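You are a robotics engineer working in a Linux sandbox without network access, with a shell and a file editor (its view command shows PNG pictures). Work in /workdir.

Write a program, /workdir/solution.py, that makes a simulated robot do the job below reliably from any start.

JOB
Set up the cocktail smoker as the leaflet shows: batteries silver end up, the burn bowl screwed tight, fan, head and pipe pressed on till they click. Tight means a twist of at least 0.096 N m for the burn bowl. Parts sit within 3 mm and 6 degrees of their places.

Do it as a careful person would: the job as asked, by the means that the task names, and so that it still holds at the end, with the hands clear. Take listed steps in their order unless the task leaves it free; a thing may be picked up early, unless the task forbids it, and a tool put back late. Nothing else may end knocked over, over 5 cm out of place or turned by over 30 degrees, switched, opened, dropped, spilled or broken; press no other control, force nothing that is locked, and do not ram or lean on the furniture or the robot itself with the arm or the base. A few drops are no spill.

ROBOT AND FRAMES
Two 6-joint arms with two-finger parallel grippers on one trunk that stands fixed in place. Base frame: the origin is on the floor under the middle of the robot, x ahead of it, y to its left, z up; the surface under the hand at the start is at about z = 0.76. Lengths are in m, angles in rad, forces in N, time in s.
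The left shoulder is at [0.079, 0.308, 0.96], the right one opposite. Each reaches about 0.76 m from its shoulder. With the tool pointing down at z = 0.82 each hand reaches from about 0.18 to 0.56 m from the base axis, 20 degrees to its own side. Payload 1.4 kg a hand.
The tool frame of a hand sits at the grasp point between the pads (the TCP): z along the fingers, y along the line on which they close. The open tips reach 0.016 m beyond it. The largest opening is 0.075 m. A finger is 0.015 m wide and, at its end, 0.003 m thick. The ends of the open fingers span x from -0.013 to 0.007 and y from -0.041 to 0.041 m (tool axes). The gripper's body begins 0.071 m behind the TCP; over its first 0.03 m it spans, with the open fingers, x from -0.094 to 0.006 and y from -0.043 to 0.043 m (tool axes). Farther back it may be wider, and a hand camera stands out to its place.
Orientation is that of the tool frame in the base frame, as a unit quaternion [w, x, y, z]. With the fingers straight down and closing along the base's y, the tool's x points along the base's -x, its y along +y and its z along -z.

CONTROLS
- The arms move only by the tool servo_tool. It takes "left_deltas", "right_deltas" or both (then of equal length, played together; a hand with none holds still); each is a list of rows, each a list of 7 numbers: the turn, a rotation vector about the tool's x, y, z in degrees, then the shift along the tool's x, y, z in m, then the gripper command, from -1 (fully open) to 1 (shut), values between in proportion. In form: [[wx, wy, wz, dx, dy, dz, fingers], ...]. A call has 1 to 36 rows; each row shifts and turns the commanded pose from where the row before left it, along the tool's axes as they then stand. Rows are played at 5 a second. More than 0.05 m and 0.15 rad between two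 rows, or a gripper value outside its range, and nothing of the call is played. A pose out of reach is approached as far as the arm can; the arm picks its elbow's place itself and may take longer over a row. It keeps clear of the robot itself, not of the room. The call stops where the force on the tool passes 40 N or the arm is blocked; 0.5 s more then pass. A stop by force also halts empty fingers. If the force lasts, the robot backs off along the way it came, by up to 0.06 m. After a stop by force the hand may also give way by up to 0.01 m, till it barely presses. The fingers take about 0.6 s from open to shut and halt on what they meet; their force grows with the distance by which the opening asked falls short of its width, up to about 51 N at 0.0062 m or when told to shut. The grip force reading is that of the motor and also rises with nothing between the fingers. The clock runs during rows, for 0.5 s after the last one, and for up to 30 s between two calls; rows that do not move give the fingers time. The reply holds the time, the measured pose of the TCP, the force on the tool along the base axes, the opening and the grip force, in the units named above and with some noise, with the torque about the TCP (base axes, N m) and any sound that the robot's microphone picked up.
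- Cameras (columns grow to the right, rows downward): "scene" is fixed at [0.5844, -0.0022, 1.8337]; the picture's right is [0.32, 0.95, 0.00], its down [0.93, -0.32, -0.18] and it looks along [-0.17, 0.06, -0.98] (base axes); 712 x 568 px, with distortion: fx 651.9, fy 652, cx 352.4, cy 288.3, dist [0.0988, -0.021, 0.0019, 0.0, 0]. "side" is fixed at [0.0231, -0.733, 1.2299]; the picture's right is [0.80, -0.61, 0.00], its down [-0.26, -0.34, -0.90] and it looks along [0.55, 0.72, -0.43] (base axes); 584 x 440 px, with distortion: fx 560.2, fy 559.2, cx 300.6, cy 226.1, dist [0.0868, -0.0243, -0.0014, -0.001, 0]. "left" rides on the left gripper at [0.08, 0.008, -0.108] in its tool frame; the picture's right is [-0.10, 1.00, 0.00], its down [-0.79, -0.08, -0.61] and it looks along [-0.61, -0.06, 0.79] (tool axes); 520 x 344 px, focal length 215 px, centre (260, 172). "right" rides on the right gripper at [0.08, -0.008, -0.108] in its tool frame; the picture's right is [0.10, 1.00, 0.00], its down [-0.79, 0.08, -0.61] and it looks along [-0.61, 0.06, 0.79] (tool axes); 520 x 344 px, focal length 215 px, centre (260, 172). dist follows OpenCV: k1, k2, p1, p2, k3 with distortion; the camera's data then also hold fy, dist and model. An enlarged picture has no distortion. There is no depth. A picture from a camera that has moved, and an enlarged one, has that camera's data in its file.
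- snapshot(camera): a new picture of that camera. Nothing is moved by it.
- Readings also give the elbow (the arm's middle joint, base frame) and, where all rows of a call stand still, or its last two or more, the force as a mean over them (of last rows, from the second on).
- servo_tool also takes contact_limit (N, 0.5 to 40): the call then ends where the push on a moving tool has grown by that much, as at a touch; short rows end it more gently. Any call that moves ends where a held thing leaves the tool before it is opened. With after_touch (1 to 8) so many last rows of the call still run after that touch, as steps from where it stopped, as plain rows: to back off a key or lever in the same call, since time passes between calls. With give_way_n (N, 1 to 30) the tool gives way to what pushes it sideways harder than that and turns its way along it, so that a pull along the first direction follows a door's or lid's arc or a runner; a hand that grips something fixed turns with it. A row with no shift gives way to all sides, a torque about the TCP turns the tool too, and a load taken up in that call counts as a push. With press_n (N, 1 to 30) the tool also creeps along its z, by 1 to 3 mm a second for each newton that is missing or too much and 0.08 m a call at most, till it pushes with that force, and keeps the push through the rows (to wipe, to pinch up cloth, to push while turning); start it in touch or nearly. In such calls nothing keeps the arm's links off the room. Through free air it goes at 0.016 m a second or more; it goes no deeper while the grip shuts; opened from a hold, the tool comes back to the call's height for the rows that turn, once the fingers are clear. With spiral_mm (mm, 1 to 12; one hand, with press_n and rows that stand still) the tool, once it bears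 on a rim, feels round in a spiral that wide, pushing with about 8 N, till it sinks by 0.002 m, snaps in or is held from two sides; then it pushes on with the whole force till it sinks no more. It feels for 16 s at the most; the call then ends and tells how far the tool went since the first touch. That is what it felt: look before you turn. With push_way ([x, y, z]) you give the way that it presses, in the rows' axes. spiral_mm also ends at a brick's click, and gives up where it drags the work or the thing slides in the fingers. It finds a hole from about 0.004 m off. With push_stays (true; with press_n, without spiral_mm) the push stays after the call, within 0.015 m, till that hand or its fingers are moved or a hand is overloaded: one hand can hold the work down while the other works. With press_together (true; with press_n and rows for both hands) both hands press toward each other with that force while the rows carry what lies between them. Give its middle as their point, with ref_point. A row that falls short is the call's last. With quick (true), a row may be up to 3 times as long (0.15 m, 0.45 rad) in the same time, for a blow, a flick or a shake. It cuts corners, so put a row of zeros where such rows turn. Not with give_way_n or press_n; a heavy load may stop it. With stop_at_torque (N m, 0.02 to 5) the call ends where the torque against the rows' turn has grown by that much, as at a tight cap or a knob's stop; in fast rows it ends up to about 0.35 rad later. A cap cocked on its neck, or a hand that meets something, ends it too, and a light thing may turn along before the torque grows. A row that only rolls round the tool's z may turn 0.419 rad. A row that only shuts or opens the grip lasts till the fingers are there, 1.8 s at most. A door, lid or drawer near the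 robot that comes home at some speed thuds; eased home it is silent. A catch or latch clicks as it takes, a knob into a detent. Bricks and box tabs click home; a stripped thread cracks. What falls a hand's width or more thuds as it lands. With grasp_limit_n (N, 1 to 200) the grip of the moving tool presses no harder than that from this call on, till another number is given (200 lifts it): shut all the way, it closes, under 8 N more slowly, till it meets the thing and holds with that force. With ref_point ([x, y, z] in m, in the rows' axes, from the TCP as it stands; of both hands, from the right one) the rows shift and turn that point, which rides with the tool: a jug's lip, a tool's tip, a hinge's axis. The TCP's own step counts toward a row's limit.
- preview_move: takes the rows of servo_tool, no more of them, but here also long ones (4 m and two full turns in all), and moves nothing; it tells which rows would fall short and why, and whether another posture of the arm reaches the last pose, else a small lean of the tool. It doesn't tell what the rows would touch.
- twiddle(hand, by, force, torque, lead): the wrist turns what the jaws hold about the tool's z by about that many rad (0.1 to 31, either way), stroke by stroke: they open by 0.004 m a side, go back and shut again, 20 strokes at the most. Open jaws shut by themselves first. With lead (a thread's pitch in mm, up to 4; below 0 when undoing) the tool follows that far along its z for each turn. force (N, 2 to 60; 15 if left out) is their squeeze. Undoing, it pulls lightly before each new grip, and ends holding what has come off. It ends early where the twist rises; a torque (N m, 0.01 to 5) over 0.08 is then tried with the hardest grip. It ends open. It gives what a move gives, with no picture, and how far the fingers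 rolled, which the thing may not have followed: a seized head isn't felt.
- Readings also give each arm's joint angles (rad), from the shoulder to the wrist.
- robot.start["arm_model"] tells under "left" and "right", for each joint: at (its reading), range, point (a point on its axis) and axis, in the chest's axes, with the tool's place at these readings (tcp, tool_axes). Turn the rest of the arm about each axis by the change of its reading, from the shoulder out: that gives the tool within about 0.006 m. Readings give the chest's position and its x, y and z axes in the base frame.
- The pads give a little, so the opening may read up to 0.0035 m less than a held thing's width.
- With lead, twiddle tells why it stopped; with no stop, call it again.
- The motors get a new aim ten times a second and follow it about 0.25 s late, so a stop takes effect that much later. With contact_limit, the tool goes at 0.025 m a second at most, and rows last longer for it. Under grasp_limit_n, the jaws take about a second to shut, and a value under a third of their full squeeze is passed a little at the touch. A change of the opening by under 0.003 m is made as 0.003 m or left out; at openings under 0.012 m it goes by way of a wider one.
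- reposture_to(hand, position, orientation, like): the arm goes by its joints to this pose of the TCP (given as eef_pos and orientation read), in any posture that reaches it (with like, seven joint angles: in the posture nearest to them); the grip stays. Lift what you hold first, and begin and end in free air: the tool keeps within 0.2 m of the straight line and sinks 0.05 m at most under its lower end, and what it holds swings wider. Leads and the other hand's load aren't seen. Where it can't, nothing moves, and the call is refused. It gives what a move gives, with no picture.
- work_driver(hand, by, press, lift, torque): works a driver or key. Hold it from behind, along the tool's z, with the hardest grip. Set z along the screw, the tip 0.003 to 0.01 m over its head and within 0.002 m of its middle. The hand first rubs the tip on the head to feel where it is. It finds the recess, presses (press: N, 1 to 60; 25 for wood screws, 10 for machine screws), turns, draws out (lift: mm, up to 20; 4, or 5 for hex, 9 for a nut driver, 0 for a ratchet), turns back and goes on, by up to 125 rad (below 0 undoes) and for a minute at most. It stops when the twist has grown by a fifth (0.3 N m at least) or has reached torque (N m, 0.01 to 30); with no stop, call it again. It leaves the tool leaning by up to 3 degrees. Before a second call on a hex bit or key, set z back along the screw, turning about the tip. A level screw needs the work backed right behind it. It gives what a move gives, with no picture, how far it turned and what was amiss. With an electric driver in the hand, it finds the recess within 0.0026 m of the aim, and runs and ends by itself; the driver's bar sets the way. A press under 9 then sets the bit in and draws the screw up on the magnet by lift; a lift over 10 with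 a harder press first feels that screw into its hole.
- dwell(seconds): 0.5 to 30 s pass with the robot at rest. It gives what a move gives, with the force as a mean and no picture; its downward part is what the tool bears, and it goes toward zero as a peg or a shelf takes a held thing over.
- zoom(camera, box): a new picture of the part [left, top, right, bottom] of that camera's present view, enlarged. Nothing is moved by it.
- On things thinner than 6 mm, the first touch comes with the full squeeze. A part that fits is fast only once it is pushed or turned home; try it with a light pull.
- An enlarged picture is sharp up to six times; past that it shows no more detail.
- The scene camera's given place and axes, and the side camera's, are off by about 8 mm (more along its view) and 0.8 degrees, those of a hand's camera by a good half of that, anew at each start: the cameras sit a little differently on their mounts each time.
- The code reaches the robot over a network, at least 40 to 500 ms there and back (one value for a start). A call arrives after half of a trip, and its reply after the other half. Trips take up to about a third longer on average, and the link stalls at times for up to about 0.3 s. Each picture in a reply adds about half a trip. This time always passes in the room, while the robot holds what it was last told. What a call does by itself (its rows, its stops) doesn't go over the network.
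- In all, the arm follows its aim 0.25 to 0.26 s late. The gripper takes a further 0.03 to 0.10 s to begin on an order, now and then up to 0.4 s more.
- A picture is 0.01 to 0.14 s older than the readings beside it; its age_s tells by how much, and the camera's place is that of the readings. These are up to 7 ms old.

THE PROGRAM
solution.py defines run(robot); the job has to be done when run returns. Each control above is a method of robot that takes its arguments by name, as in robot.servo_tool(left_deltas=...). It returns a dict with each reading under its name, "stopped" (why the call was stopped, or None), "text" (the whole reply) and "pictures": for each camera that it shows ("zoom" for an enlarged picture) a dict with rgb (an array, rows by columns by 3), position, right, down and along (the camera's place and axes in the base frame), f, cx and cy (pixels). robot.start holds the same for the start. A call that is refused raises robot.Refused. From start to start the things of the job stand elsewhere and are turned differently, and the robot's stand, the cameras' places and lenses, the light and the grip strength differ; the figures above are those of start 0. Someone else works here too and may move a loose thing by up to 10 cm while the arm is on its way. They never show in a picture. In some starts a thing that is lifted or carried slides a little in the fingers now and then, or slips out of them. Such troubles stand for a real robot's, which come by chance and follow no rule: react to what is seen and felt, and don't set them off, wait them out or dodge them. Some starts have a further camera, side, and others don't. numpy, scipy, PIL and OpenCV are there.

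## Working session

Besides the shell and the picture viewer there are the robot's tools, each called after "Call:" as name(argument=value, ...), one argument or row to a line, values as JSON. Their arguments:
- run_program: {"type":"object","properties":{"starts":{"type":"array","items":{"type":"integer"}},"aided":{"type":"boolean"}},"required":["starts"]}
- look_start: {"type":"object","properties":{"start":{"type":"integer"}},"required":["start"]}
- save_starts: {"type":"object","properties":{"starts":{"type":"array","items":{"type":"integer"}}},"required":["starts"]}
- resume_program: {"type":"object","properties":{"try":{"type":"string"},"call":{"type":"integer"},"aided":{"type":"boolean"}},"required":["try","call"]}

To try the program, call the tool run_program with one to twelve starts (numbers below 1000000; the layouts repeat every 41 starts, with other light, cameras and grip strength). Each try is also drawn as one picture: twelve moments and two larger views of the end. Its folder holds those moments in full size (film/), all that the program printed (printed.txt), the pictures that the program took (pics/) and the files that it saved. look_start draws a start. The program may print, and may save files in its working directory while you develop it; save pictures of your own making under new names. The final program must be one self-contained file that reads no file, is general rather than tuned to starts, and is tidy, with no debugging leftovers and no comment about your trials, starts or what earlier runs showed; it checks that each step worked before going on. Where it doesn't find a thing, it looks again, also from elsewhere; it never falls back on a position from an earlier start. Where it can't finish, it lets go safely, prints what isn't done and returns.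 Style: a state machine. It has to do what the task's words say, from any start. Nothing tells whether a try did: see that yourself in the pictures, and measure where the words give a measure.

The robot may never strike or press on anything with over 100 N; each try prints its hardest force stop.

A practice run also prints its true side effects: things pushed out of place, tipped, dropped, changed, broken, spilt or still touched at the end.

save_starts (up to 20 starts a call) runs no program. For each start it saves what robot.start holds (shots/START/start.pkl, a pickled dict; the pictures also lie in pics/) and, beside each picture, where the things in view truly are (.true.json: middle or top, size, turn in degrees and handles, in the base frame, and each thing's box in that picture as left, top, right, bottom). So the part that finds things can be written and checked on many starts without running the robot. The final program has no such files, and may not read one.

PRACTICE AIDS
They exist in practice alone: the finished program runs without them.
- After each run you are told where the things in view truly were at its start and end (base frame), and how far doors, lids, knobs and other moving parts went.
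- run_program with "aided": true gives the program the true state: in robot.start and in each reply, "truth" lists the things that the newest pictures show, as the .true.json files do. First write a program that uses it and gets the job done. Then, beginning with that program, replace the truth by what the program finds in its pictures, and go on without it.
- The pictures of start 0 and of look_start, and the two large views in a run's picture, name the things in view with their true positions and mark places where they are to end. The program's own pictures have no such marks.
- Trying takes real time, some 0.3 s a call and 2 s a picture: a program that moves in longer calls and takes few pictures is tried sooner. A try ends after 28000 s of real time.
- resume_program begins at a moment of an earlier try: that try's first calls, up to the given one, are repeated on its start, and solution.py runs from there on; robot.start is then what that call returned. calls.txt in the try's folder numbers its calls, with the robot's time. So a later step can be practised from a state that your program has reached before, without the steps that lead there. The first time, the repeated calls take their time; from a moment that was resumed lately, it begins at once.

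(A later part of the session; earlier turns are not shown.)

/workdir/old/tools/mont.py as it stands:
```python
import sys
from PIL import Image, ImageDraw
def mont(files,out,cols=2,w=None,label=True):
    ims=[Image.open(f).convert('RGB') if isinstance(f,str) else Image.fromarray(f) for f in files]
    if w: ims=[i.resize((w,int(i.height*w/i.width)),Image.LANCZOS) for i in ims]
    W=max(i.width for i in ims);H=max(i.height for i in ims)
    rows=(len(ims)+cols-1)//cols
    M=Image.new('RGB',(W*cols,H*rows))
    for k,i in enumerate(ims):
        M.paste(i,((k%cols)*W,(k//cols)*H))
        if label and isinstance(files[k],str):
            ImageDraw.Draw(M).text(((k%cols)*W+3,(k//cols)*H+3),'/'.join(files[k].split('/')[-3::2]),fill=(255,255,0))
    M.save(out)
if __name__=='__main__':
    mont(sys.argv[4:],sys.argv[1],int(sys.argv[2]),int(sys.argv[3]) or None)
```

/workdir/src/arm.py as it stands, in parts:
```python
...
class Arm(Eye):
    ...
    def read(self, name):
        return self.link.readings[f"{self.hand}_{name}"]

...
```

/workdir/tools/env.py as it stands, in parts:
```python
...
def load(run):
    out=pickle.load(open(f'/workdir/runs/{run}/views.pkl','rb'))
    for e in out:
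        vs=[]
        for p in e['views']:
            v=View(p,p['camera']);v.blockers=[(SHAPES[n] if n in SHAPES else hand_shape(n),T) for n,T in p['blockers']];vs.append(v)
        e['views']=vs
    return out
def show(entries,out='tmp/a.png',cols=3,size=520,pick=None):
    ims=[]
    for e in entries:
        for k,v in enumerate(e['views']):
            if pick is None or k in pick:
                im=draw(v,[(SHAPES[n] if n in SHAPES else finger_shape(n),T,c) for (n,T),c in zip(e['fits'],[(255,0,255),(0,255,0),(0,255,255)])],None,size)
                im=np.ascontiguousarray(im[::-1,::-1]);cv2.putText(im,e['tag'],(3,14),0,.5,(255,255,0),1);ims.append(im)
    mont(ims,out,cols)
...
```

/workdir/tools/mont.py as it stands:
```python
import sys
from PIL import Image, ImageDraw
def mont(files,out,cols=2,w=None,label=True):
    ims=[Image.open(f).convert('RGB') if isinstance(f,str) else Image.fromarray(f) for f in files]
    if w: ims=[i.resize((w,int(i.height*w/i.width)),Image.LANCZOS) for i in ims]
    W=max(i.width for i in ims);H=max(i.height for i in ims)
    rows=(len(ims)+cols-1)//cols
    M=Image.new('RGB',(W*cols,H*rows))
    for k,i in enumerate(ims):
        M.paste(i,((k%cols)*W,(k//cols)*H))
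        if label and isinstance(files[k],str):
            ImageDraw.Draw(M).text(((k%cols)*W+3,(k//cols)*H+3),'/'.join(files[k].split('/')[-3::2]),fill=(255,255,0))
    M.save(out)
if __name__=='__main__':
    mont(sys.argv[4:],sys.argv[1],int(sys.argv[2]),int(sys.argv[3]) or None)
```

```bash
cd /workdir && cat src/match.py; cat tmp/v.py; cat tools/env.py
```

```text
# ---------------------------------------------------------------- fitting edge models to pictures

Trace = namedtuple("Trace", "pixels normals slopes tints scale")
Fit = namedtuple("Fit", "pose cov support count misfit")


def camera_pose(picture):
    u, _, vt = np.linalg.svd(np.c_[picture["right"], picture["down"], picture["along"]])
    return pose(u @ vt, picture["position"])


class View:
    """A picture without distortion, the pose of its camera, and the shapes known to block it."""

    def __init__(self, picture, camera):
        self.rgb = picture["rgb"].astype(np.float32)
        self.f, self.centre = picture["f"], np.array([picture["cx"], picture["cy"]]) - 0.5
        self.size = np.array(self.rgb.shape[1::-1])
        self.camera, self.blockers, self.maps = camera, [], {}

    @property
    def eye(self):
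        return self.camera[:3, 3]

    def matte(self):
        """The same view with all brightness evened out, in which a glossy thing shows by its colour."""
        view, level = copy(self), np.log(self.rgb + 25)
        view.rgb, view.maps = 110 * np.exp(2 * (level - level.mean(2, keepdims=True))) - 25, {}
        return view

    def project(self, points):
        c = apply(inv(self.camera), points)
        return self.centre + self.f * c[..., :2] / np.maximum(c[..., 2:], 1e-3)

    def ray(self, pixel):
        return unit(self.camera[:3, :3] @ [*(pixel - self.centre) / self.f, 1])

    def inside(self, pixels, border=2):
        return ((pixels >= border) & (pixels <= self.size - 1 - border)).all(-1)

    def colours(self, pixels):
        flat = np.asarray(pixels, np.float32).reshape(len(pixels), -1, 2)
        got = cv2.remap(self.rgb, flat, None, cv2.INTER_LINEAR, borderMode=cv2.BORDER_REPLICATE)
        return got.reshape(*np.shape(pixels)[:-1], 3)

    def trace(self, shape, T, border=2, blocked=True):
        """Pixels and picture normals of the shape's visible edges, and how a twist of T shifts them."""
        points, normals, shows, tints = shape.outline(apply(inv(T), self.eye))
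        C = inv(self.camera) @ T
        c = apply(C, points)
        pixels = self.centre + self.f * c[:, :2] / np.maximum(c[:, 2:], 1e-3)
        shows &= (c[:, 2] > 0.02) & self.inside(pixels, border)
        for blocker, B in self.blockers if blocked else ():
            if blocker not in shape.members:
                shows[shows] = ~blocker.hides(apply(inv(B), self.eye), apply(inv(B) @ T, points[shows]), 0.3 * MM)
        points, normals, scale = points[shows], normals[shows], self.f / c[shows, 2]
        across = (normals @ C[:3, :3].T)[:, :2]
        slopes = np.c_[np.cross(points, normals), normals] * (scale / np.linalg.norm(across, axis=1))[:, None]
        return Trace(pixels[shows], unit(across), slopes, tints[shows], scale)

    def share(self, shape, T):
        """How much of the shape's outline is in the picture and not blocked."""
        return len(self.trace(shape, T).pixels) / (1 + len(self.trace(shape, T, -1000, blocked=False).pixels))

    def edges_near(self, trace, reach):
        """For each traced point, the offsets along its normal of the four best colour steps, and their weights."""
        steps = np.arange(-reach - 3, reach + 4)
        along = np.c_[-trace.normals[:, 1], trace.normals[:, 0]]
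        line = trace.pixels[:, None] + steps[:, None] * trace.normals[:, None]
        colour = np.mean([self.colours(line + k * along[:, None]) for k in (-2, -1, 0, 1, 2)], 0)
        slope = ndimage.gaussian_filter1d(colour, 1.0, 1, order=1)
        contrast = slope / (ndimage.gaussian_filter1d(colour, 2.0, 1) + 25)
        size, weight = np.linalg.norm(slope, axis=2), np.linalg.norm(contrast, axis=2)
        weight = weight ** 2 / (weight ** 2 + 0.04 ** 2) * (0.5 + 0.5 * weight / (weight + 0.15))
        weight *= np.where(dots(contrast, trace.tints[:, None]) > 0, 0.15, 1.0)
        a, b, c = size[:, 2:-4], size[:, 3:-3], size[:, 4:-2]
        weight = np.where((b > a) & (b >= c) & self.inside(line[:, 3:-3]), weight[:, 3:-3], 0)
        offset = steps[3:-3] + np.clip(0.5 * (a - c) / np.minimum(a - 2 * b + c, -1e-6), -0.5, 0.5)
        best = np.argsort(-weight, 1)[:, :4]
        return np.take_along_axis(offset, best, 1), np.take_along_axis(weight, best, 1)

    def responses(self, tint, shrink):
        """How well each place of the shrunk picture suits an edge of this tint, for each of 16 directions."""
        if (tint, shrink) not in self.maps:
            small = cv2.resize(self.rgb, None, fx=1 / shrink, fy=1 / shrink, interpolation=cv2.INTER_AREA)
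            small = np.log(cv2.GaussianBlur(small, (0, 0), 0.7) + 25)
            gx, gy = (cv2.Sobel(small, cv2.CV_32F, *d) / 8 for d in ((1, 0), (0, 1)))
            if any(tint):
                gx, gy = (-(g @ np.float32(unit(tint)))[..., None] for g in (gx, gy))
            total = (gx ** 2 + gy ** 2).sum(2)
            strength, maps = np.sqrt(total) / (np.sqrt(total) + 0.04), []
            for a in np.arange(16) * np.pi / 8:
                g = np.float32(np.cos(a)) * gx + np.float32(np.sin(a)) * gy
                power = ((np.maximum(g, 0) if any(tint) else g) ** 2).sum(2)
                fit = cv2.dilate((power / (total + 1e-9)) ** 3 * strength, np.ones((3, 3), np.uint8))
                maps.append(np.uint8(255 * cv2.GaussianBlur(fit, (0, 0), 1.0)))
            self.maps[tint, shrink] = np.array(maps)
        return self.maps[tint, shrink]


def sweep(view, shape, poses, reach, grain, best=4, grounded=None):
    """The best few distinct poses among those given, each slid by up to reach across the picture in steps of grain.

    They swing round the camera; or, given a function that sets a pose on its ground or refuses it, they slide level.
    """
    found, level = [], grounded is not None
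    if not poses:
        return found
    scale = view.f / max(np.median([apply(inv(view.camera), T[:3, 3])[2] for T in poses]), 0.05)
    shrink = max(int(round(grain * scale)), 1)
    n = int(reach * scale / shrink) + 1
    for T in poses:
        trace = view.trace(shape, T, -n * shrink, blocked=len(poses) < 30)
        if len(trace.pixels) < 12:
            continue
        cells = np.round((trace.pixels + 0.5) / shrink - 0.5).astype(int)
        bins = np.round(np.arctan2(trace.normals[:, 1], trace.normals[:, 0]) * 8 / np.pi).astype(int) % 16
        score = np.zeros((2 * n + 1, 2 * n + 1), np.int32)
        for (u, v), b, tint in zip(cells.tolist(), bins, trace.tints.tolist()):
            top, left = max(n - v, 0), max(n - u, 0)
            part = view.responses(tuple(tint), shrink)[b, v - n + top:max(v + n + 1, 0), u - n + left:max(u + n + 1, 0)]
            score[top:top + part.shape[0], left:left + part.shape[1]] += part
        middle = apply(T, shape.middle)
        pixel = view.project(middle) if level else trace.pixels.mean(0)
        for _ in range(2):
            v, u = np.unravel_index(score.argmax(), score.shape)
            ray = view.ray(pixel + shrink * np.array([u - n, v - n]))
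            if not level:
                found.append((score[v, u] / len(bins), turned(T, rot(np.cross(view.ray(pixel), ray)), view.eye)))
            elif ray[2] < -0.05:
                found.append((score[v, u] / len(bins), moved(T, view.eye + ray * (middle - view.eye)[2] / ray[2] - middle)))
            score[max(v - 4, 0):v + 5, max(u - 4, 0):u + 5] = 0
    tried, kept = [], []
    for _, T in sorted(found, key=lambda x: -x[0]):
        if len(kept) < best and all(gap(T, K)[0] > 3 * grain or gap(T, K)[1] > 0.2 for K in tried):
            S = grounded(T) if level else T
            if S is not None:
                tried.append(T)
                kept.append(S)
    return kept


def refine(views, shape, T, cov, reach, prior=None, rounds=3):
    """Pulls the pose T onto the edges in the views, within reach, under a prior pose of covariance cov."""
    prior, stiffness = T if prior is None else prior, np.linalg.inv(cov)
    for k in range(rounds):
        found = []
        for view in views:
            trace = view.trace(shape, T)
            if len(trace.pixels):
                span = max(reach * np.median(trace.scale) / 2 ** k, 3.0)
                offset, weight = view.edges_near(trace, int(min(span * 1.3, 45)) + 1)
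                found.append((trace.slopes, offset, weight, np.full((len(offset), 1), span / 2)))
        if sum(len(f[0]) for f in found) < 12:
            return Fit(T, cov, 0.0, 0, 0.0)
        slopes, offsets, weights, widths = map(np.concatenate, zip(*found))
        drift, x = untwist(inv(prior) @ T), np.zeros(6)
        for step in range(12):
            width = np.maximum(widths * 0.85 ** step, 0.8)
            likely = weights * np.exp(-0.5 * ((offsets - (slopes @ x)[:, None]) / width) ** 2)
            share = likely / (likely.sum(1, keepdims=True) + 0.08) / (2 * width) ** 2
            info = slopes.T @ (slopes * share.sum(1, keepdims=True))
            x = np.linalg.solve(info + stiffness, slopes.T @ (share * offsets).sum(1) - stiffness @ drift)
        T = T @ twist(x)
    support = (np.minimum(weights * 2, 1) * np.exp(-0.5 * ((offsets - (slopes @ x)[:, None]) / 1.2) ** 2)).max(1)
    drift = untwist(inv(prior) @ T)
    return Fit(T, np.linalg.inv(info + stiffness), support.mean(), len(support), np.sqrt(drift @ stiffness @ drift))


def best_fit(fits):
    return max(fits, key=lambda fit: fit.support, default=Fit(np.eye(4), np.eye(6), 0.0, 0, 0.0))


def mosaic(tiles):
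    """One picture from enlarged parts of the same camera's view."""
    f = np.mean([tile["f"] for tile in tiles])
    spans = np.array([[(np.array(corner) - [t["cx"], t["cy"]]) * f / t["f"] for corner in ((0, 0), t["rgb"].shape[1::-1])]
                      for t in tiles])
    centre = -spans[:, 0].min(0)
    size = tuple(int(v) for v in spans[:, 1].max(0) + centre)
    rgb = np.zeros((size[1], size[0], 3), np.uint8)
    for tile, span in zip(tiles, spans):
        k = f / tile["f"]
        warp = np.c_[k * np.eye(2), span[0] + centre + (k - 1) / 2]
        cv2.warpAffine(tile["rgb"], warp, size, rgb, cv2.INTER_LINEAR, cv2.BORDER_TRANSPARENT)
    return {"rgb": rgb, "f": f, "cx": centre[0], "cy": centre[1]}
exec(open('/workdir/tools/env.py').read())
run,pat=sys.argv[1:3];sel=eval(sys.argv[3]) if len(sys.argv)>3 else slice(None)
es=[e for e in load(run) if pat in e['tag']]
es=[es[i] for i in sel] if isinstance(sel,(list,tuple)) else es[sel]
show(es,cols=int(sys.argv[4]) if len(sys.argv)>4 else 3,size=int(sys.argv[5]) if len(sys.argv)>5 else 440)
import pickle,time,os,sys,json
for f in open('/workdir/src/ORDER').read().split():
    exec(compile(open('/workdir/src/'+f+'.py').read(),f+'.py','exec'))
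sys.path.insert(0,'/workdir/tools')
from mont import mont
np.set_printoptions(precision=2,suppress=True,linewidth=200)
def draw(view,items,crop=None,size=None,pad=25):
    """items: (shape,T,colour)"""
    trs=[(view.trace(s,T),c) for s,T,c in items]
    im=np.uint8(np.clip(view.rgb,0,255));o=np.zeros(2);k=1
    if crop is not None:
        px=np.vstack([trs[i][0].pixels for i in crop])
        if len(px):
            c=(px.min(0)+px.max(0))/2;r=(px.max(0)-px.min(0)).max()/2+pad
            o=np.maximum(c-r,0).astype(int);e=(c+r).astype(int);im=im[o[1]:e[1],o[0]:e[0]]
    if size:
        k=size/max(im.shape[:2]);im=cv2.resize(im,None,fx=k,fy=k,interpolation=cv2.INTER_CUBIC if k>1 else cv2.INTER_AREA)
    im=np.ascontiguousarray(im)
    for t,c in trs:
        for p in t.pixels:
            q=np.round((p-o+.5)*k-.5).astype(int)
            if 0<=q[0]<im.shape[1]-1 and 0<=q[1]<im.shape[0]-1: im[q[1]:q[1]+2,q[0]:q[0]+2]=c
    return im
NAMES={'oak pellet':'pellet','rocks glass':'glass','ice ball':'ice','smoke dome':'dome','fan wheel':'fan','smoker head':'head','burn bowl':'bowl','smoke pipe':'pipe','ice mould':'mould','smoker board':'board','leaflet':'leaflet'}
def true_poses(truth):
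    out={};nb=0
    for t in truth:
        n=NAMES.get(t['name'])
        if t['name']=='battery': n=('first battery','second battery')[nb];nb+=1
        if t['name']=='parts holder': n='rack' if t['size'][2]<.04 else 'stand'
        if n is None or 'centre' not in t: continue
        out[n]=pose(rz(np.radians(t['yaw']+(180 if n=='stand' else 0))),[*t['centre'][:2],t['foot_top_z'][0]])
    if 'rack' not in out and 'pellet' in out: out['rack']=out['pellet']@shift(-52,0,-14)
    if 'stand' not in out and 'pipe' in out: out['stand']=out['pipe']@shift(0,0,-14)
    return out
def load(run):
    out=pickle.load(open(f'/workdir/runs/{run}/views.pkl','rb'))
    for e in out:
        vs=[]
        for p in e['views']:
            v=View(p,p['camera']);v.blockers=[(SHAPES[n] if n in SHAPES else hand_shape(n),T) for n,T in p['blockers']];vs.append(v)
        e['views']=vs
    return out
def show(entries,out='tmp/a.png',cols=3,size=520,pick=None):
    ims=[]
    for e in entries:
        for k,v in enumerate(e['views']):
            if pick is None or k in pick:
                im=draw(v,[(SHAPES[n] if n in SHAPES else finger_shape(n),T,c) for (n,T),c in zip(e['fits'],[(255,0,255),(0,255,0),(0,255,255)])],None,size)
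                im=np.ascontiguousarray(im[::-1,::-1]);cv2.putText(im,e['tag'],(3,14),0,.5,(255,255,0),1);ims.append(im)
    mont(ims,out,cols)
def per_edge(pairs,shape,label=''):
    """pairs: (view,T)"""
    import copy
    for k,e in enumerate(shape.edges):
        s=copy.copy(shape);s.edges=[e];sup=[];off=[];sup0=[]
        for v,T in pairs:
            b=v.blockers;v.blockers=[x for x in b if x[0] is not shape];t=v.trace(s,T);v.blockers=b
            if not len(t.pixels): continue
            o,w=v.edges_near(t,5);l=np.minimum(w*2,1)*np.exp(-.5*(o/1.2)**2);sup+=list(l.max(1))
            j=(w*np.exp(-.5*(o/3)**2)).argmax(1);i=np.arange(len(j));ok=w[i,j]>.2;off+=list((o[i,j]/t.scale*1e3)[ok])
            o,w=v.edges_near(t._replace(tints=t.tints*0),5);sup0+=list((np.minimum(w*2,1)*np.exp(-.5*(o/1.2)**2)).max(1))
        p=e[0](np.array([100,-200,200.]))[0]
        if sup: print(label,k,'z %.1f..%.1f x %.0f..%.0f'%(p[:,2].min(),p[:,2].max(),p[:,0].min(),p[:,0].max()),e[1],'n',len(sup),'sup %.2f plain %.2f'%(np.mean(sup),np.mean(sup0)),'off',np.percentile(off,[25,50,75]) if off else '')
```

```bash
cd /workdir && for s in 13 17 19 18; do echo "#### $s"; awk '/== approach/{exit} {print}' runs/034_start$s/log.txt | grep -v "board left\|board right\|settle" | cut -c1-170; done
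```

```text
#### 13
== find ['first battery'] t 0.0 real 0 call 0
  spot Search(span=360, step=6, grain=5, least=0.5) 0.78 359 [516.21  89.6  752.04] -89
  set board [516.21  89.6  760.  ] -88.9
  spot Search(span=360, step=8, grain=4, least=0.55) 0.66 298 [ 511.03 -172.11  757.93] 100
  spot Search(span=360, step=8, grain=4, least=0.5) 0.75 178 [ 638.75 -220.14  757.6 ] -91
  spot Search(span=360, step=12, grain=3, least=0.55) 0.49 152 [ 424.93 -204.29  759.05] -97
  spot Search(span=36, step=12, grain=1.5, least=0.6) 0.92 169 [396.3  -95.91 759.62] 17
  spot Search(span=1, step=1, grain=1.5, least=0.55) 0.66 115 [586.64 480.49 759.84] 0
  spot Search(span=1, step=1, grain=2, least=0.6) 0.91 101 [413.27 447.23 758.96] -0
  spot Search(span=1, step=1, grain=3, least=0.45) 0.83 137 [585.63 413.61 757.35] -0
  spot Search(span=1, step=1, grain=2, least=0.42) 0.73 141 [375.44 279.89 758.33] 0
== calibrate ['first battery'] t 6.9 real 35 call 11
  fingers left 0.83 375 [0.1 -0.1 -0.5 deg | 3.3 2.7 -3.4 mm] sd [0.1 0.1 0.1 deg | 0.1 0.0 0.1 mm]
  fingers right 0.85 375 [-0.1 0.5 0.0 deg | 6.1 -3.2 -2.8 mm] sd [0.1 0.1 0.1 deg | 0.1 0.0 0.1 mm]
== find ['first battery'] t 70.8 real 108 call 63
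  spot Search(span=360, step=8, grain=4, least=0.55) 0.65 298 [ 520.11 -212.54  758.01] 98
  spot Search(span=360, step=12, grain=3, least=0.55) 0.48 152 [ 432.56 -240.67  758.92] -100
  spot Search(span=1, step=1, grain=1.5, least=0.55) 0.60 99 [ 413.59 -132.28  760.27] 0
  spot Search(span=360, step=8, grain=4, least=0.55) 0.76 306 [ 514.17 -217.83  757.13] -83
  spot Search(span=360, step=12, grain=3, least=0.55) 0.80 159 [ 428.83 -245.19  754.91] -99
  spot Search(span=1, step=1, grain=1.5, least=0.55) 0.85 111 [ 409.47 -328.94  757.27] 0
  spot Search(span=360, step=8, grain=4, least=0.55) 0.79 294 [ 515.66 -206.71  759.37] -83
#### 17
== find ['first battery'] t 0.0 real 0 call 0
  spot Search(span=360, step=6, grain=5, least=0.5) 0.80 373 [548.64  15.76 763.17] -91
  set board [548.64  15.76 760.  ] -91.4
  spot Search(span=360, step=8, grain=4, least=0.55) 0.84 298 [ 550.12 -240.09  760.06] -68
  spot Search(span=360, step=8, grain=4, least=0.5) 0.84 192 [ 656.7  -330.08  759.86] -90
  spot Search(span=360, step=12, grain=3, least=0.55) 0.53 155 [ 422.31 -262.34  760.96] -88
  spot Search(span=36, step=12, grain=1.5, least=0.6) 0.90 171 [ 372.33 -109.59  760.12] 22
  spot Search(span=1, step=1, grain=1.5, least=0.55) 0.80 99 [ 387.54 -388.78  759.77] 0
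  spot Search(span=1, step=1, grain=2, least=0.6) 0.91 102 [422.36 314.3  759.92] -0
  spot Search(span=1, step=1, grain=3, least=0.45) 0.85 133 [608.85 303.82 762.64] -0
  spot Search(span=1, step=1, grain=2, least=0.42) 0.73 140 [473.37 208.96 759.52] 0
== calibrate ['first battery'] t 7.1 real 43 call 11
  fingers left 0.82 360 [0.4 -0.0 -0.1 deg | 6.0 -0.7 -7.3 mm] sd [0.1 0.1 0.1 deg | 0.1 0.0 0.1 mm]
  fingers right 0.83 374 [-0.4 0.3 0.1 deg | 1.6 -3.8 -5.1 mm] sd [0.1 0.1 0.1 deg | 0.1 0.0 0.1 mm]
== find ['first battery'] t 82.0 real 120 call 63
  spot Search(span=360, step=12, grain=3, least=0.55) 0.53 154 [ 421.3  -248.8   760.85] -88
  spot Search(span=360, step=12, grain=3, least=0.55) 0.78 162 [ 423.37 -252.49  756.03] -88
#### 19
== find ['first battery'] t 0.0 real 0 call 0
  spot Search(span=360, step=6, grain=5, least=0.5) 0.85 338 [513.6   -7.33 757.45] -97
  set board [513.6   -7.33 760.  ] -96.9
  spot Search(span=360, step=8, grain=4, least=0.55) 0.72 309 [ 496.28 -252.06  757.09] -73
  spot Search(span=360, step=8, grain=4, least=0.5) 0.71 190 [ 621.13 -359.44  759.8 ] 73
  spot Search(span=360, step=12, grain=3, least=0.55) 0.76 159 [ 371.78 -312.76  760.56] -101
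  spot Search(span=36, step=12, grain=1.5, least=0.6) 0.91 171 [ 352.39 -164.07  759.95] -11
  spot Search(span=1, step=1, grain=1.5, least=0.55) 0.86 108 [ 318.   -253.76  759.27] -0
  spot Search(span=1, step=1, grain=2, least=0.6) 0.76 105 [512.07 340.1  759.54] -0
  spot Search(span=1, step=1, grain=3, least=0.45) 0.83 127 [666.98 285.42 760.19] -0
  spot Search(span=1, step=1, grain=2, least=0.42) 0.51 136 [445.36 249.83 762.04] 0
== calibrate ['first battery'] t 7.4 real 44 call 11
  fingers left 0.83 376 [0.2 -0.0 -0.1 deg | 3.8 1.6 1.3 mm] sd [0.1 0.1 0.1 deg | 0.1 0.0 0.1 mm]
  fingers right 0.83 369 [-0.4 -0.1 -0.5 deg | -0.8 -3.3 -6.9 mm] sd [0.1 0.1 0.1 deg | 0.1 0.0 0.1 mm]
== find ['first battery'] t 90.0 real 129 call 63
  spot Search(span=360, step=8, grain=4, least=0.55) 0.73 309 [ 506.18 -260.91  757.21] -73
  spot Search(span=360, step=8, grain=4, least=0.5) 0.72 191 [ 630.78 -368.51  759.99] 73
  spot Search(span=360, step=12, grain=3, least=0.55) 0.73 158 [ 381.29 -321.45  760.25] -101
  spot Search(span=1, step=1, grain=2, least=0.6) 0.75 105 [523.51 331.23 759.28] 0
  spot Search(span=1, step=1, grain=2, least=0.42) 0.50 136 [456.34 241.19 761.79] 0
  spot Search(span=360, step=8, grain=4, least=0.55) 0.74 305 [ 504.58 -265.67  759.56] -74
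  spot Search(span=360, step=8, grain=4, least=0.5) 0.64 218 [ 630.07 -376.03  757.75] 74
  spot Search(span=360, step=12, grain=3, least=0.55) 0.81 133 [ 379.49 -327.62  759.14] -101
  spot Search(span=1, step=1, grain=2, least=0.6) 0.40 86 [535.15   5.87 777.59] 0
  spot Search(span=1, step=1, grain=2, least=0.42) 0.30 141 [ 489.92 -234.47  772.88] 0
  spot Search(span=360, step=8, grain=4, least=0.55) 0.45 131 [ 529.82 -174.47  759.  ] 32
  spot Search(span=1, step=1, grain=2, least=0.6) 0.84 101 [521.55 332.77 758.25] -0
  spot Search(span=1, step=1, grain=2, least=0.42) 0.84 141 [457.03 244.9  754.59] 0
#### 18
== find ['first battery'] t 0.0 real 0 call 0
  spot Search(span=360, step=6, grain=5, least=0.5) 0.47 391 [501.96  39.82 759.52] -89
  spot Search(span=360, step=8, grain=4, least=0.55) 0.69 309 [ 507.18 -248.81  753.48] -91
  spot Search(span=360, step=8, grain=4, least=0.5) 0.62 237 [ 602.15 -292.15  758.37] 80
  spot Search(span=360, step=12, grain=3, least=0.55) 0.67 159 [ 418.29 -279.78  757.18] -120
  spot Search(span=36, step=12, grain=1.5, least=0.6) 0.89 170 [ 430.82 -129.41  758.97] 5
  spot Search(span=1, step=1, grain=1.5, least=0.55) 0.77 110 [ 333.41 -268.19  758.65] 0
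  spot Search(span=1, step=1, grain=2, least=0.6) 0.86 101 [518.13 236.26 758.46] -0
  spot Search(span=1, step=1, grain=3, least=0.45) 0.75 136 [564.93 359.63 755.56] 0
  spot Search(span=1, step=1, grain=2, least=0.42) 0.60 140 [407.65 270.64 756.53] -0
  spot Search(span=360, step=6, grain=5, least=0.5) 0.32 361 [495.5   14.19 760.25] -89
  spot Search(span=360, step=8, grain=4, least=0.55) 0.69 306 [ 514.22 -258.73  753.32] -90
  spot Search(span=360, step=8, grain=4, least=0.5) 0.64 238 [ 612.39 -302.01  750.37] 84
  spot Search(span=360, step=12, grain=3, least=0.55) 0.65 154 [ 426.29 -293.4   756.53] -118
  spot Search(span=1, step=1, grain=1.5, least=0.55) 0.49 121 [542.3  -93.05 760.11] 0
  spot Search(span=1, step=1, grain=2, least=0.42) 0.36 142 [510.35 -64.91 759.4 ] 0
  spot Search(span=360, step=6, grain=5, least=0.5) 0.87 354 [517.94  38.26 756.27] -91
  set board [517.94  38.26 760.  ] -91.2
  spot Search(span=360, step=8, grain=4, least=0.55) 0.76 179 [ 507.92 -251.68  757.55] -93
  spot Search(span=360, step=8, grain=4, least=0.5) 0.67 172 [ 603.87 -302.64  753.23] 75
  spot Search(span=360, step=12, grain=3, least=0.55) 0.38 165 [496.47 109.44 780.1 ] -72
  spot Search(span=1, step=1, grain=2, least=0.42) 0.88 141 [431.06 271.97 756.77] -0
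== calibrate ['first battery'] t 57.9 real 242 call 31
  fingers left 0.79 386 [0.3 -0.8 -0.5 deg | -2.8 2.1 -0.0 mm] sd [0.1 0.1 0.1 deg | 0.1 0.0 0.1 mm]
  fingers right 0.83 375 [-0.6 -0.2 -0.5 deg | 3.9 1.0 -5.0 mm] sd [0.1 0.1 0.1 deg | 0.1 0.0 0.1 mm]
== find ['first battery'] t 139.3 real 361 call 83
  spot Search(span=360, step=12, grain=3, least=0.55) 0.66 159 [ 450.63 -273.51  756.93] -117
  spot Search(span=360, step=12, grain=3, least=0.55) 0.79 156 [ 451.11 -285.74  757.3 ] -119
```

```bash
cd /workdir && cat > tmp/q1.py <<'E'
exec(open('/workdir/tools/env.py').read())
es=[]
for s,n in ((13,2),(17,2),(19,4),(16,1)):
    es+=[e for e in load('034_start%d'%s) if 'pipe approach' in e['tag']][:n]
show(es,cols=3,size=520)
E
python tmp/q1.py
```

```text
(no output)
```

View /workdir/tmp/a.png

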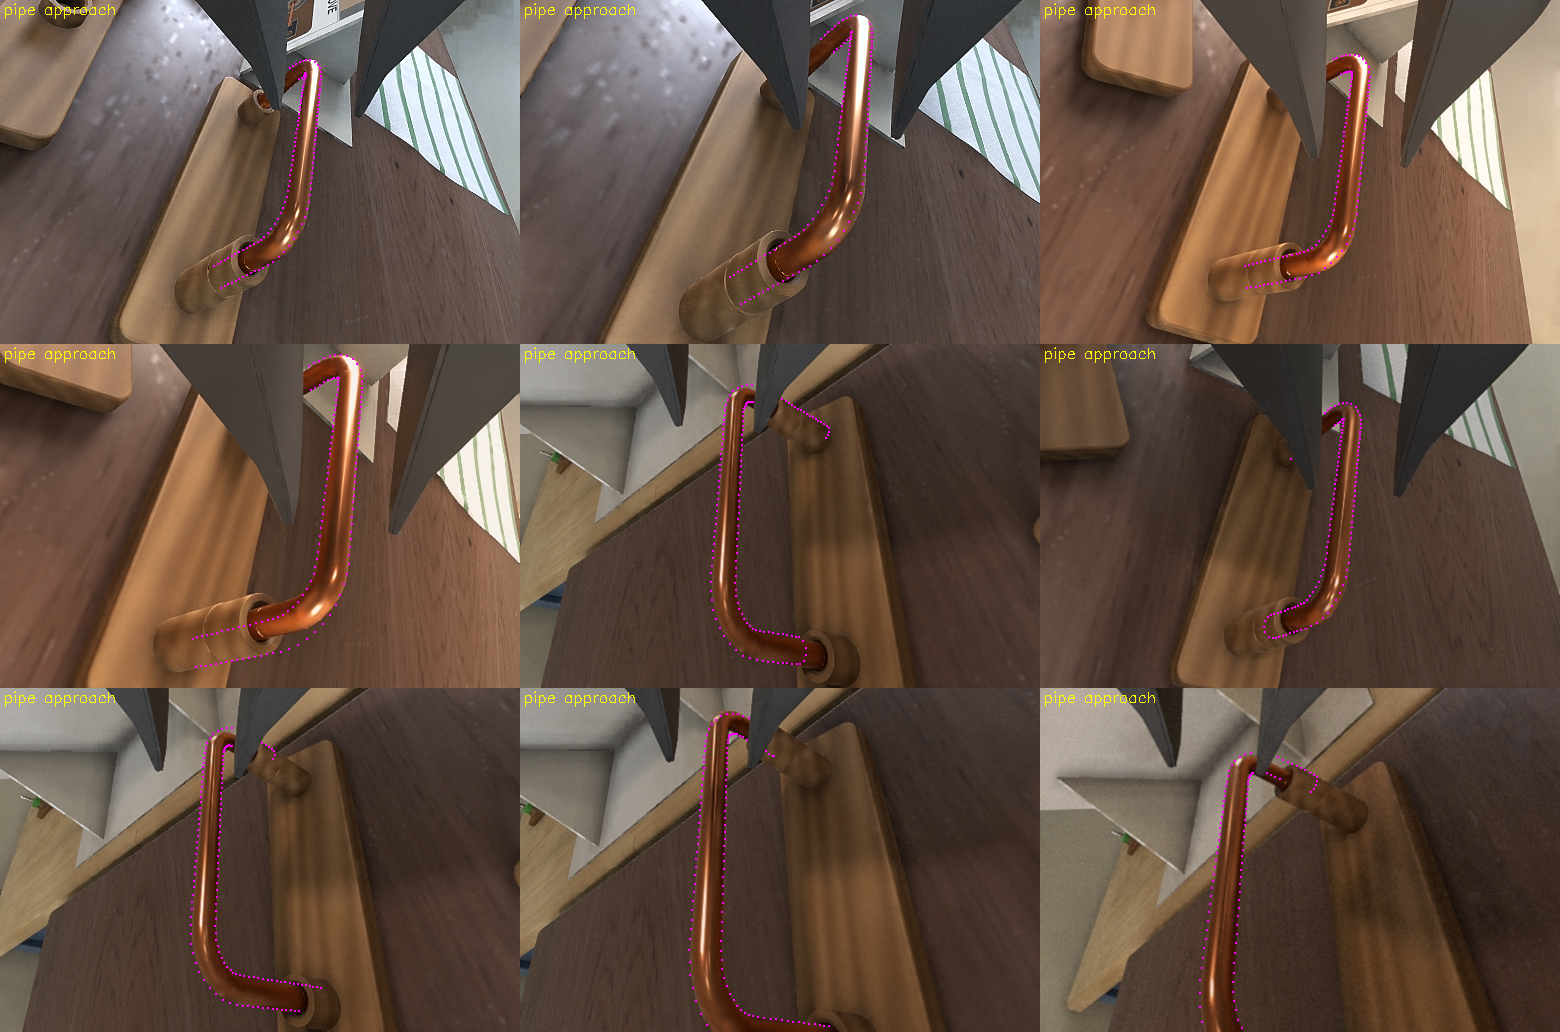

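```bash
cd /workdir && grep -n "== hand_over" -A8 runs/034_start19/log.txt | head -50 | cut -c1-220; awk '$1>=636 && $1<=668' runs/034_start19/trace.txt | cut -c1-260
```

```text
356:== hand_over ['pipe'] t 1139.8 real 2308 call 639
357-  locate pipe 0.69 128 moved [4.9 -0.8 -3.2 deg | 3.9 11.8 -3.9 mm] 1
358-  locate pipe 0.68 104 moved [2.1 -0.0 -1.2 deg | -1.1 1.7 -1.2 mm] 1
359-  settle False [ 1.04 -3.58 -0.85]
360:== hand_over ['pipe'] t 1183.5 real 2376 call 652
361-  locate pipe 0.63 120 moved [-1.9 -0.4 1.0 deg | 1.3 -2.1 1.5 mm] 1
362-  locate pipe 0.70 116 moved [-0.9 0.3 0.0 deg | -2.1 -0.5 -0.6 mm] 1
363-  settle False [ 0.97 -5.11 -0.22]
364:== hand_over ['pipe'] t 1223.2 real 2439 call 665
365-  locate pipe 0.68 127 moved [0.3 -0.2 -0.5 deg | 2.7 2.4 0.1 mm] 1
366-  locate pipe 0.69 117 moved [-0.2 0.2 0.4 deg | -2.1 -1.4 -0.3 mm] 1
367-  settle False [ 1.07 -4.95  2.45]
368:== hand_over ['pipe'] t 1262.3 real 2504 call 678
369-  locate pipe 0.68 118 moved [0.1 -0.1 -0.2 deg | 0.9 0.4 1.2 mm] 1
370-  locate pipe 0.66 104 moved [1.2 0.1 -0.7 deg | -0.9 1.4 -1.5 mm] 1
371-  settle False [ 1.85 -5.32  8.65]
372:== hand_over ['pipe'] t 1301.7 real 2575 call 690
373-  locate pipe 0.69 125 moved [-0.9 -0.5 1.3 deg | -0.3 -2.7 3.6 mm] 1
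374-  locate pipe 0.69 113 moved [0.1 0.0 0.3 deg | -1.5 -0.7 -0.8 mm] 1
375-  settle False [ 1.73 -4.14  0.15]
376:== hand_over ['pipe'] t 1339.2 real 2650 call 702
377-  locate pipe 0.67 121 moved [-0.9 -0.2 0.2 deg | 3.0 -2.8 -0.2 mm] 1
378-  locate pipe 0.68 117 moved [0.5 0.1 0.2 deg | -1.6 0.1 -0.2 mm] 1
379-  settle False [ 0.93 -3.97 -1.05]
380:== hand_over ['pipe'] t 1377.9 real 2727 call 715
381-  locate pipe 0.68 126 moved [0.1 -0.0 -0.0 deg | 1.0 0.2 0.9 mm] 1
382-  locate pipe 0.67 120 moved [-0.6 0.7 -0.7 deg | 0.1 1.6 -2.7 mm] 1
383-  settle False [ 0.82 -3.95 -0.14]
384:== hand_over ['pipe'] t 1416.7 real 2805 call 728
385-  locate pipe 0.70 121 moved [0.4 -0.2 -0.6 deg | 0.4 2.6 1.3 mm] 1
386-  locate pipe 0.66 105 moved [1.2 0.1 -0.6 deg | -0.4 1.1 -1.9 mm] 1
387-  settle False [ 0.99 -4.17  1.01]
388:== hand_over ['pipe'] t 1455.5 real 2889 call 740
389-  locate pipe 0.71 123 moved [-0.6 -0.6 1.1 deg | -0.3 -2.3 3.4 mm] 1
390-  locate pipe 0.68 118 moved [0.0 -0.1 -0.0 deg | -1.6 -0.3 -1.0 mm] 1
391-  settle False [ 0.81 -4.15 -0.22]
392:== hand_over ['pipe'] t 1493.2 real 2960 call 752
393-  locate pipe 0.71 120 moved [-0.4 -0.5 -0.0 deg | 3.2 -2.0 0.4 mm] 1
394-  locate pipe 0.67 117 moved [-0.7 1.2 0.2 deg | -0.8 1.0 -2.0 mm] 1
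395-  settle False [ 1.25 -4.46  0.52]
396:== hand_over ['pipe'] t 1532.4 real 3028 call 765
397-  locate pipe 0.70 123 moved [0.9 -0.6 0.2 deg | -0.5 0.5 2.8 mm] 1
398-  locate pipe 0.67 117 moved [0.1 -0.2 -0.2 deg | -0.8 0.1 -1.2 mm] 1
399-  settle False [ 0.66 -3.97 -1.57]
400:== hand_over ['pipe'] t 1570.7 real 3103 call 778
401-  locate pipe 0.65 119 moved [-0.6 -0.3 -0.1 deg | 1.8 -2.0 0.6 mm] 1
402-  locate pipe 0.69 118 moved [-0.4 0.6 -0.2 deg | -0.4 1.5 -2.8 mm] 1
403-  settle False [ 1.28 -4.25  0.79]
404-== give_up ['pipe'] t 1610.5 real 3182 call 791
405-== put_down ['pipe'] t 1610.5 real 3182 call 791
636 grasp right 11 part  lag [-6. 15.  4. -3. -7. -0.] way [-1  1  1 -1 -1 -1] sag [-0. -2. -5.  3. -3.  0.] F [-0.4, 0.6, 1.1] M [-0.02, 0.02, -0.01] w 27.5
637 grasp right 5 part  lag [-5. 15. -8. -5. -0.  3.] way [-1  1 -1 -1  1  1] sag [-0. -1. -4.  2. -3.  2.] F [-1.8, 0.2, -0.3] M [0.01, 0.03, 0.02] w 27.5
638 grasp right 3 part  lag [-5. 15. -7. -6. -2.  5.] way [-1  1 -1 -1  1  1] sag [-0. -1. -4.  2. -3.  2.] F [-1.9, 0.2, 0.5] M [-0.01, 0.02, 0.09] w 8.8
639 grasp right 7 part [0.0 1.4 168.1 deg | 358.8 136.6 -67.6 mm] lag [ -5. -16. -12.  -8.   3.   3.] way [-1 -1 -1  1  1  1] sag [-0. -1. -4.  2. -3.  2.] F [-2.5, 0.7, -1.0] M [-0.04, -0.05, -0.01] w 8.8
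640 hand_over left 21 part  lag [ 18.  25. -21.  13.   8.   2.] way [-1 -1  1  1 -1 -1] sag [ -0.  25. -41.  29.   1.  -6.] F [0.6, -0.9, 1.3] M [0.06, 0.01, 0.02] w 75.0
642 hand_over right 47 part [11.1 28.9 -37.7 deg | -4.5 -180.8 58.4 mm] lag [  3.   7. -10.   8. -10.   6.] way [ 1  1 -1  1  1  1] sag [-0. -2. -5. -9. -2.  2.] F [-2.1, -0.6, -2.1] M [0.0, -0.03, 0.02] w 8.8
643 hand_over left 30 part  lag [-10.  -4.   7.   0. -16. -16.] way [ 1  1  1 -1  1 -1] sag [ -0.  25. -41.  29.   1.  -6.] F [1.0, -0.5, 1.8] M [0.04, 0.03, 0.0] w 24.3
645 hand_over left 5 part  lag [-14. -17.   5.   8. -26.  -6.] way [-1 -1  1 -1 -1 -1] sag [ -0.  25. -41.  29.   1.  -6.] F [-1.6, -2.0, -0.4] M [0.01, 0.01, 0.02] w 24.3
647 hand_over left 7 part  lag [-16.  -2.   3.  11. -31.  -9.] way [-1  1  1 -1 -1 -1] sag [ -0.  25. -41.  29.   1.  -6.] F [0.1, 0.2, 0.8] M [0.01, -0.01, 0.04] w 24.3
648 hand_over left 11 part  lag [-17.  -2.   3.  13. -33.  -6.] way [-1  1  1 -1 -1 -1] sag [ -0.  25. -41.  29.   1.  -6.] F [-0.6, -0.1, 1.1] M [0.02, 0.04, 0.01] w 24.3
649 hand_over left 11 part  lag [-14.   2.   2.  15. -24.  -5.] way [-1  1  1 -1 -1 -1] sag [-11.  14. -31.  18. -10.  -2.] F [0.4, -0.6, 1.3] M [0.03, -0.01, 0.04] w 24.3
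650 hand_over left 11 part  lag [-14.   2.  -0.  16. -23.  -3.] way [-1  1  1 -1 -1 -1] sag [ -9.   4. -20.  19. -18.  -0.] F [0.0, 0.1, 0.9] M [0.02, 0.01, 0.0] w 24.3
651 hand_over left 4 part  lag [ -6.  -2.  -8.  15. -14.   4.] way [ 1  1  1 -1  1  1] sag [ -0.  25. -41.  29.   1.  -6.] F [-0.7, 2.7, -0.3] M [-0.02, 0.0, -0.02] w 24.3
652 hand_over left 8 part  lag [ -8. -22.  10.  18. -15.  -3.] way [ 1 -1  1  1  1  1] sag [ -0.  25. -41.  29.   1.  -6.] F [0.8, -1.2, -1.1] M [-0.06, 0.04, -0.05] w 24.3
654 hand_over left 38 part  lag [ 30.  25. -19.  11.  27.  20.] way [ 1 -1  1  1  1  1] sag [ -0.  25. -41.  29.   1.  -6.] F [0.3, 0.6, 0.6] M [-0.02, -0.01, -0.02] w 24.3
655 hand_over right 5 part [11.2 28.8 -38.1 deg | -3.7 -180.1 59.0 mm] lag [ -4.  12. -13.  16. -20. -15.] way [-1  1 -1  1 -1 -1] sag [-0. -2. -5. -9. -2.  2.] F [-2.8, -1.5, -1.8] M [-0.03, -0.02, 0.0] w 8.8
656 hand_over left 31 part  lag [-13.  -4.   9.  -4. -17. -19.] way [ 1  1  1 -1  1 -1] sag [ -0.  25. -41.  29.   1.  -6.] F [0.0, -1.3, 1.1] M [0.03, 0.02, -0.05] w 24.3
658 hand_over left 4 part  lag [-15.   2.  -9.  10. -31.  -5.] way [-1  1 -1 -1 -1  1] sag [ -0.  25. -41.  29.   1.  -6.] F [-0.8, 1.3, -0.5] M [0.05, -0.04, -0.01] w 24.3
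660 hand_over left 7 part  lag [-12.   2.   2.  11. -27.  -9.] way [-1  1  1 -1 -1 -1] sag [ -0.  25. -41.  29.   1.  -6.] F [-0.7, 0.2, 0.6] M [0.02, 0.01, 0.0] w 24.3
661 hand_over left 11 part  lag [-15.  -2.   4.  10. -27. -13.] way [-1  1  1 -1 -1 -1] sag [ -0.  25. -41.  29.   1.  -6.] F [-0.4, 0.8, 1.2] M [0.04, 0.01, 0.0] w 24.3
662 hand_over left 11 part  lag [-14.   1.   5.   4. -30. -14.] way [-1  1  1 -1 -1 -1] sag [ -9.  14. -31.  18. -10.  -8.] F [-0.7, -0.6, 0.5] M [0.02, 0.0, 0.02] w 24.3
663 hand_over left 11 part  lag [-15.   0.   4.   7. -25.  -8.] way [-1  1  1 -1 -1 -1] sag [ -9.   4. -20.   9. -21.  -9.] F [0.1, -0.4, 1.2] M [0.01, -0.03, 0.05] w 24.3
664 hand_over left 5 part  lag [-10. -15.  -2.   8. -12.  -3.] way [-1 -1  1 -1  1  1] sag [ -0.  25. -41.  29.   1.  -6.] F [0.3, -0.3, -0.6] M [-0.01, 0.02, 0.0] w 24.3
665 hand_over left 8 part  lag [ -5. -17.  -8.  18.  -6.  -3.] way [ 1 -1 -1  1  1  1] sag [ -0.  25. -41.  29.   1.  -6.] F [0.5, -0.2, -1.7] M [-0.03, 0.02, 0.0] w 24.3
667 hand_over left 37 part  lag [ 30.  21. -17.  11.  25.  16.] way [ 1 -1  1  1  1  1] sag [ -0.  25. -41.  29.   1.  -6.] F [0.6, 0.9, 0.8] M [-0.03, -0.04, -0.03] w 24.3
668 hand_over right 4 part [10.9 29.5 -37.7 deg | -6.7 -181.4 63.3 mm] lag [  2. -19.  15.  -7.  -1.   5.] way [ 1 -1  1 -1  1  1] sag [-0. -2. -5. -9. -2.  2.] F [2.8, 0.0, 0.3] M [0.02, 0.02, 0.03] w 8.8
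```

```bash
cd /workdir && cat > tmp/q1.py <<'E'
exec(open('/workdir/tools/env.py').read())
L=load('034_start18')
es=[e for e in L if 'dome approach' in e['tag']][:4]
e=[e for e in L if 'overview scene' in e['tag']][0]
cv2.imwrite('tmp/b.png',np.uint8(e['views'][0].rgb)[::2,::2,::-1])
es+=[e for e in L if 'ice approach' in e['tag']][:2]
es+=[e for e in load('034_start19') if 'hand_over' in e['tag']][:3]
show(es,cols=3,size=480)
E
python tmp/q1.py
```

```text
(no output)
```

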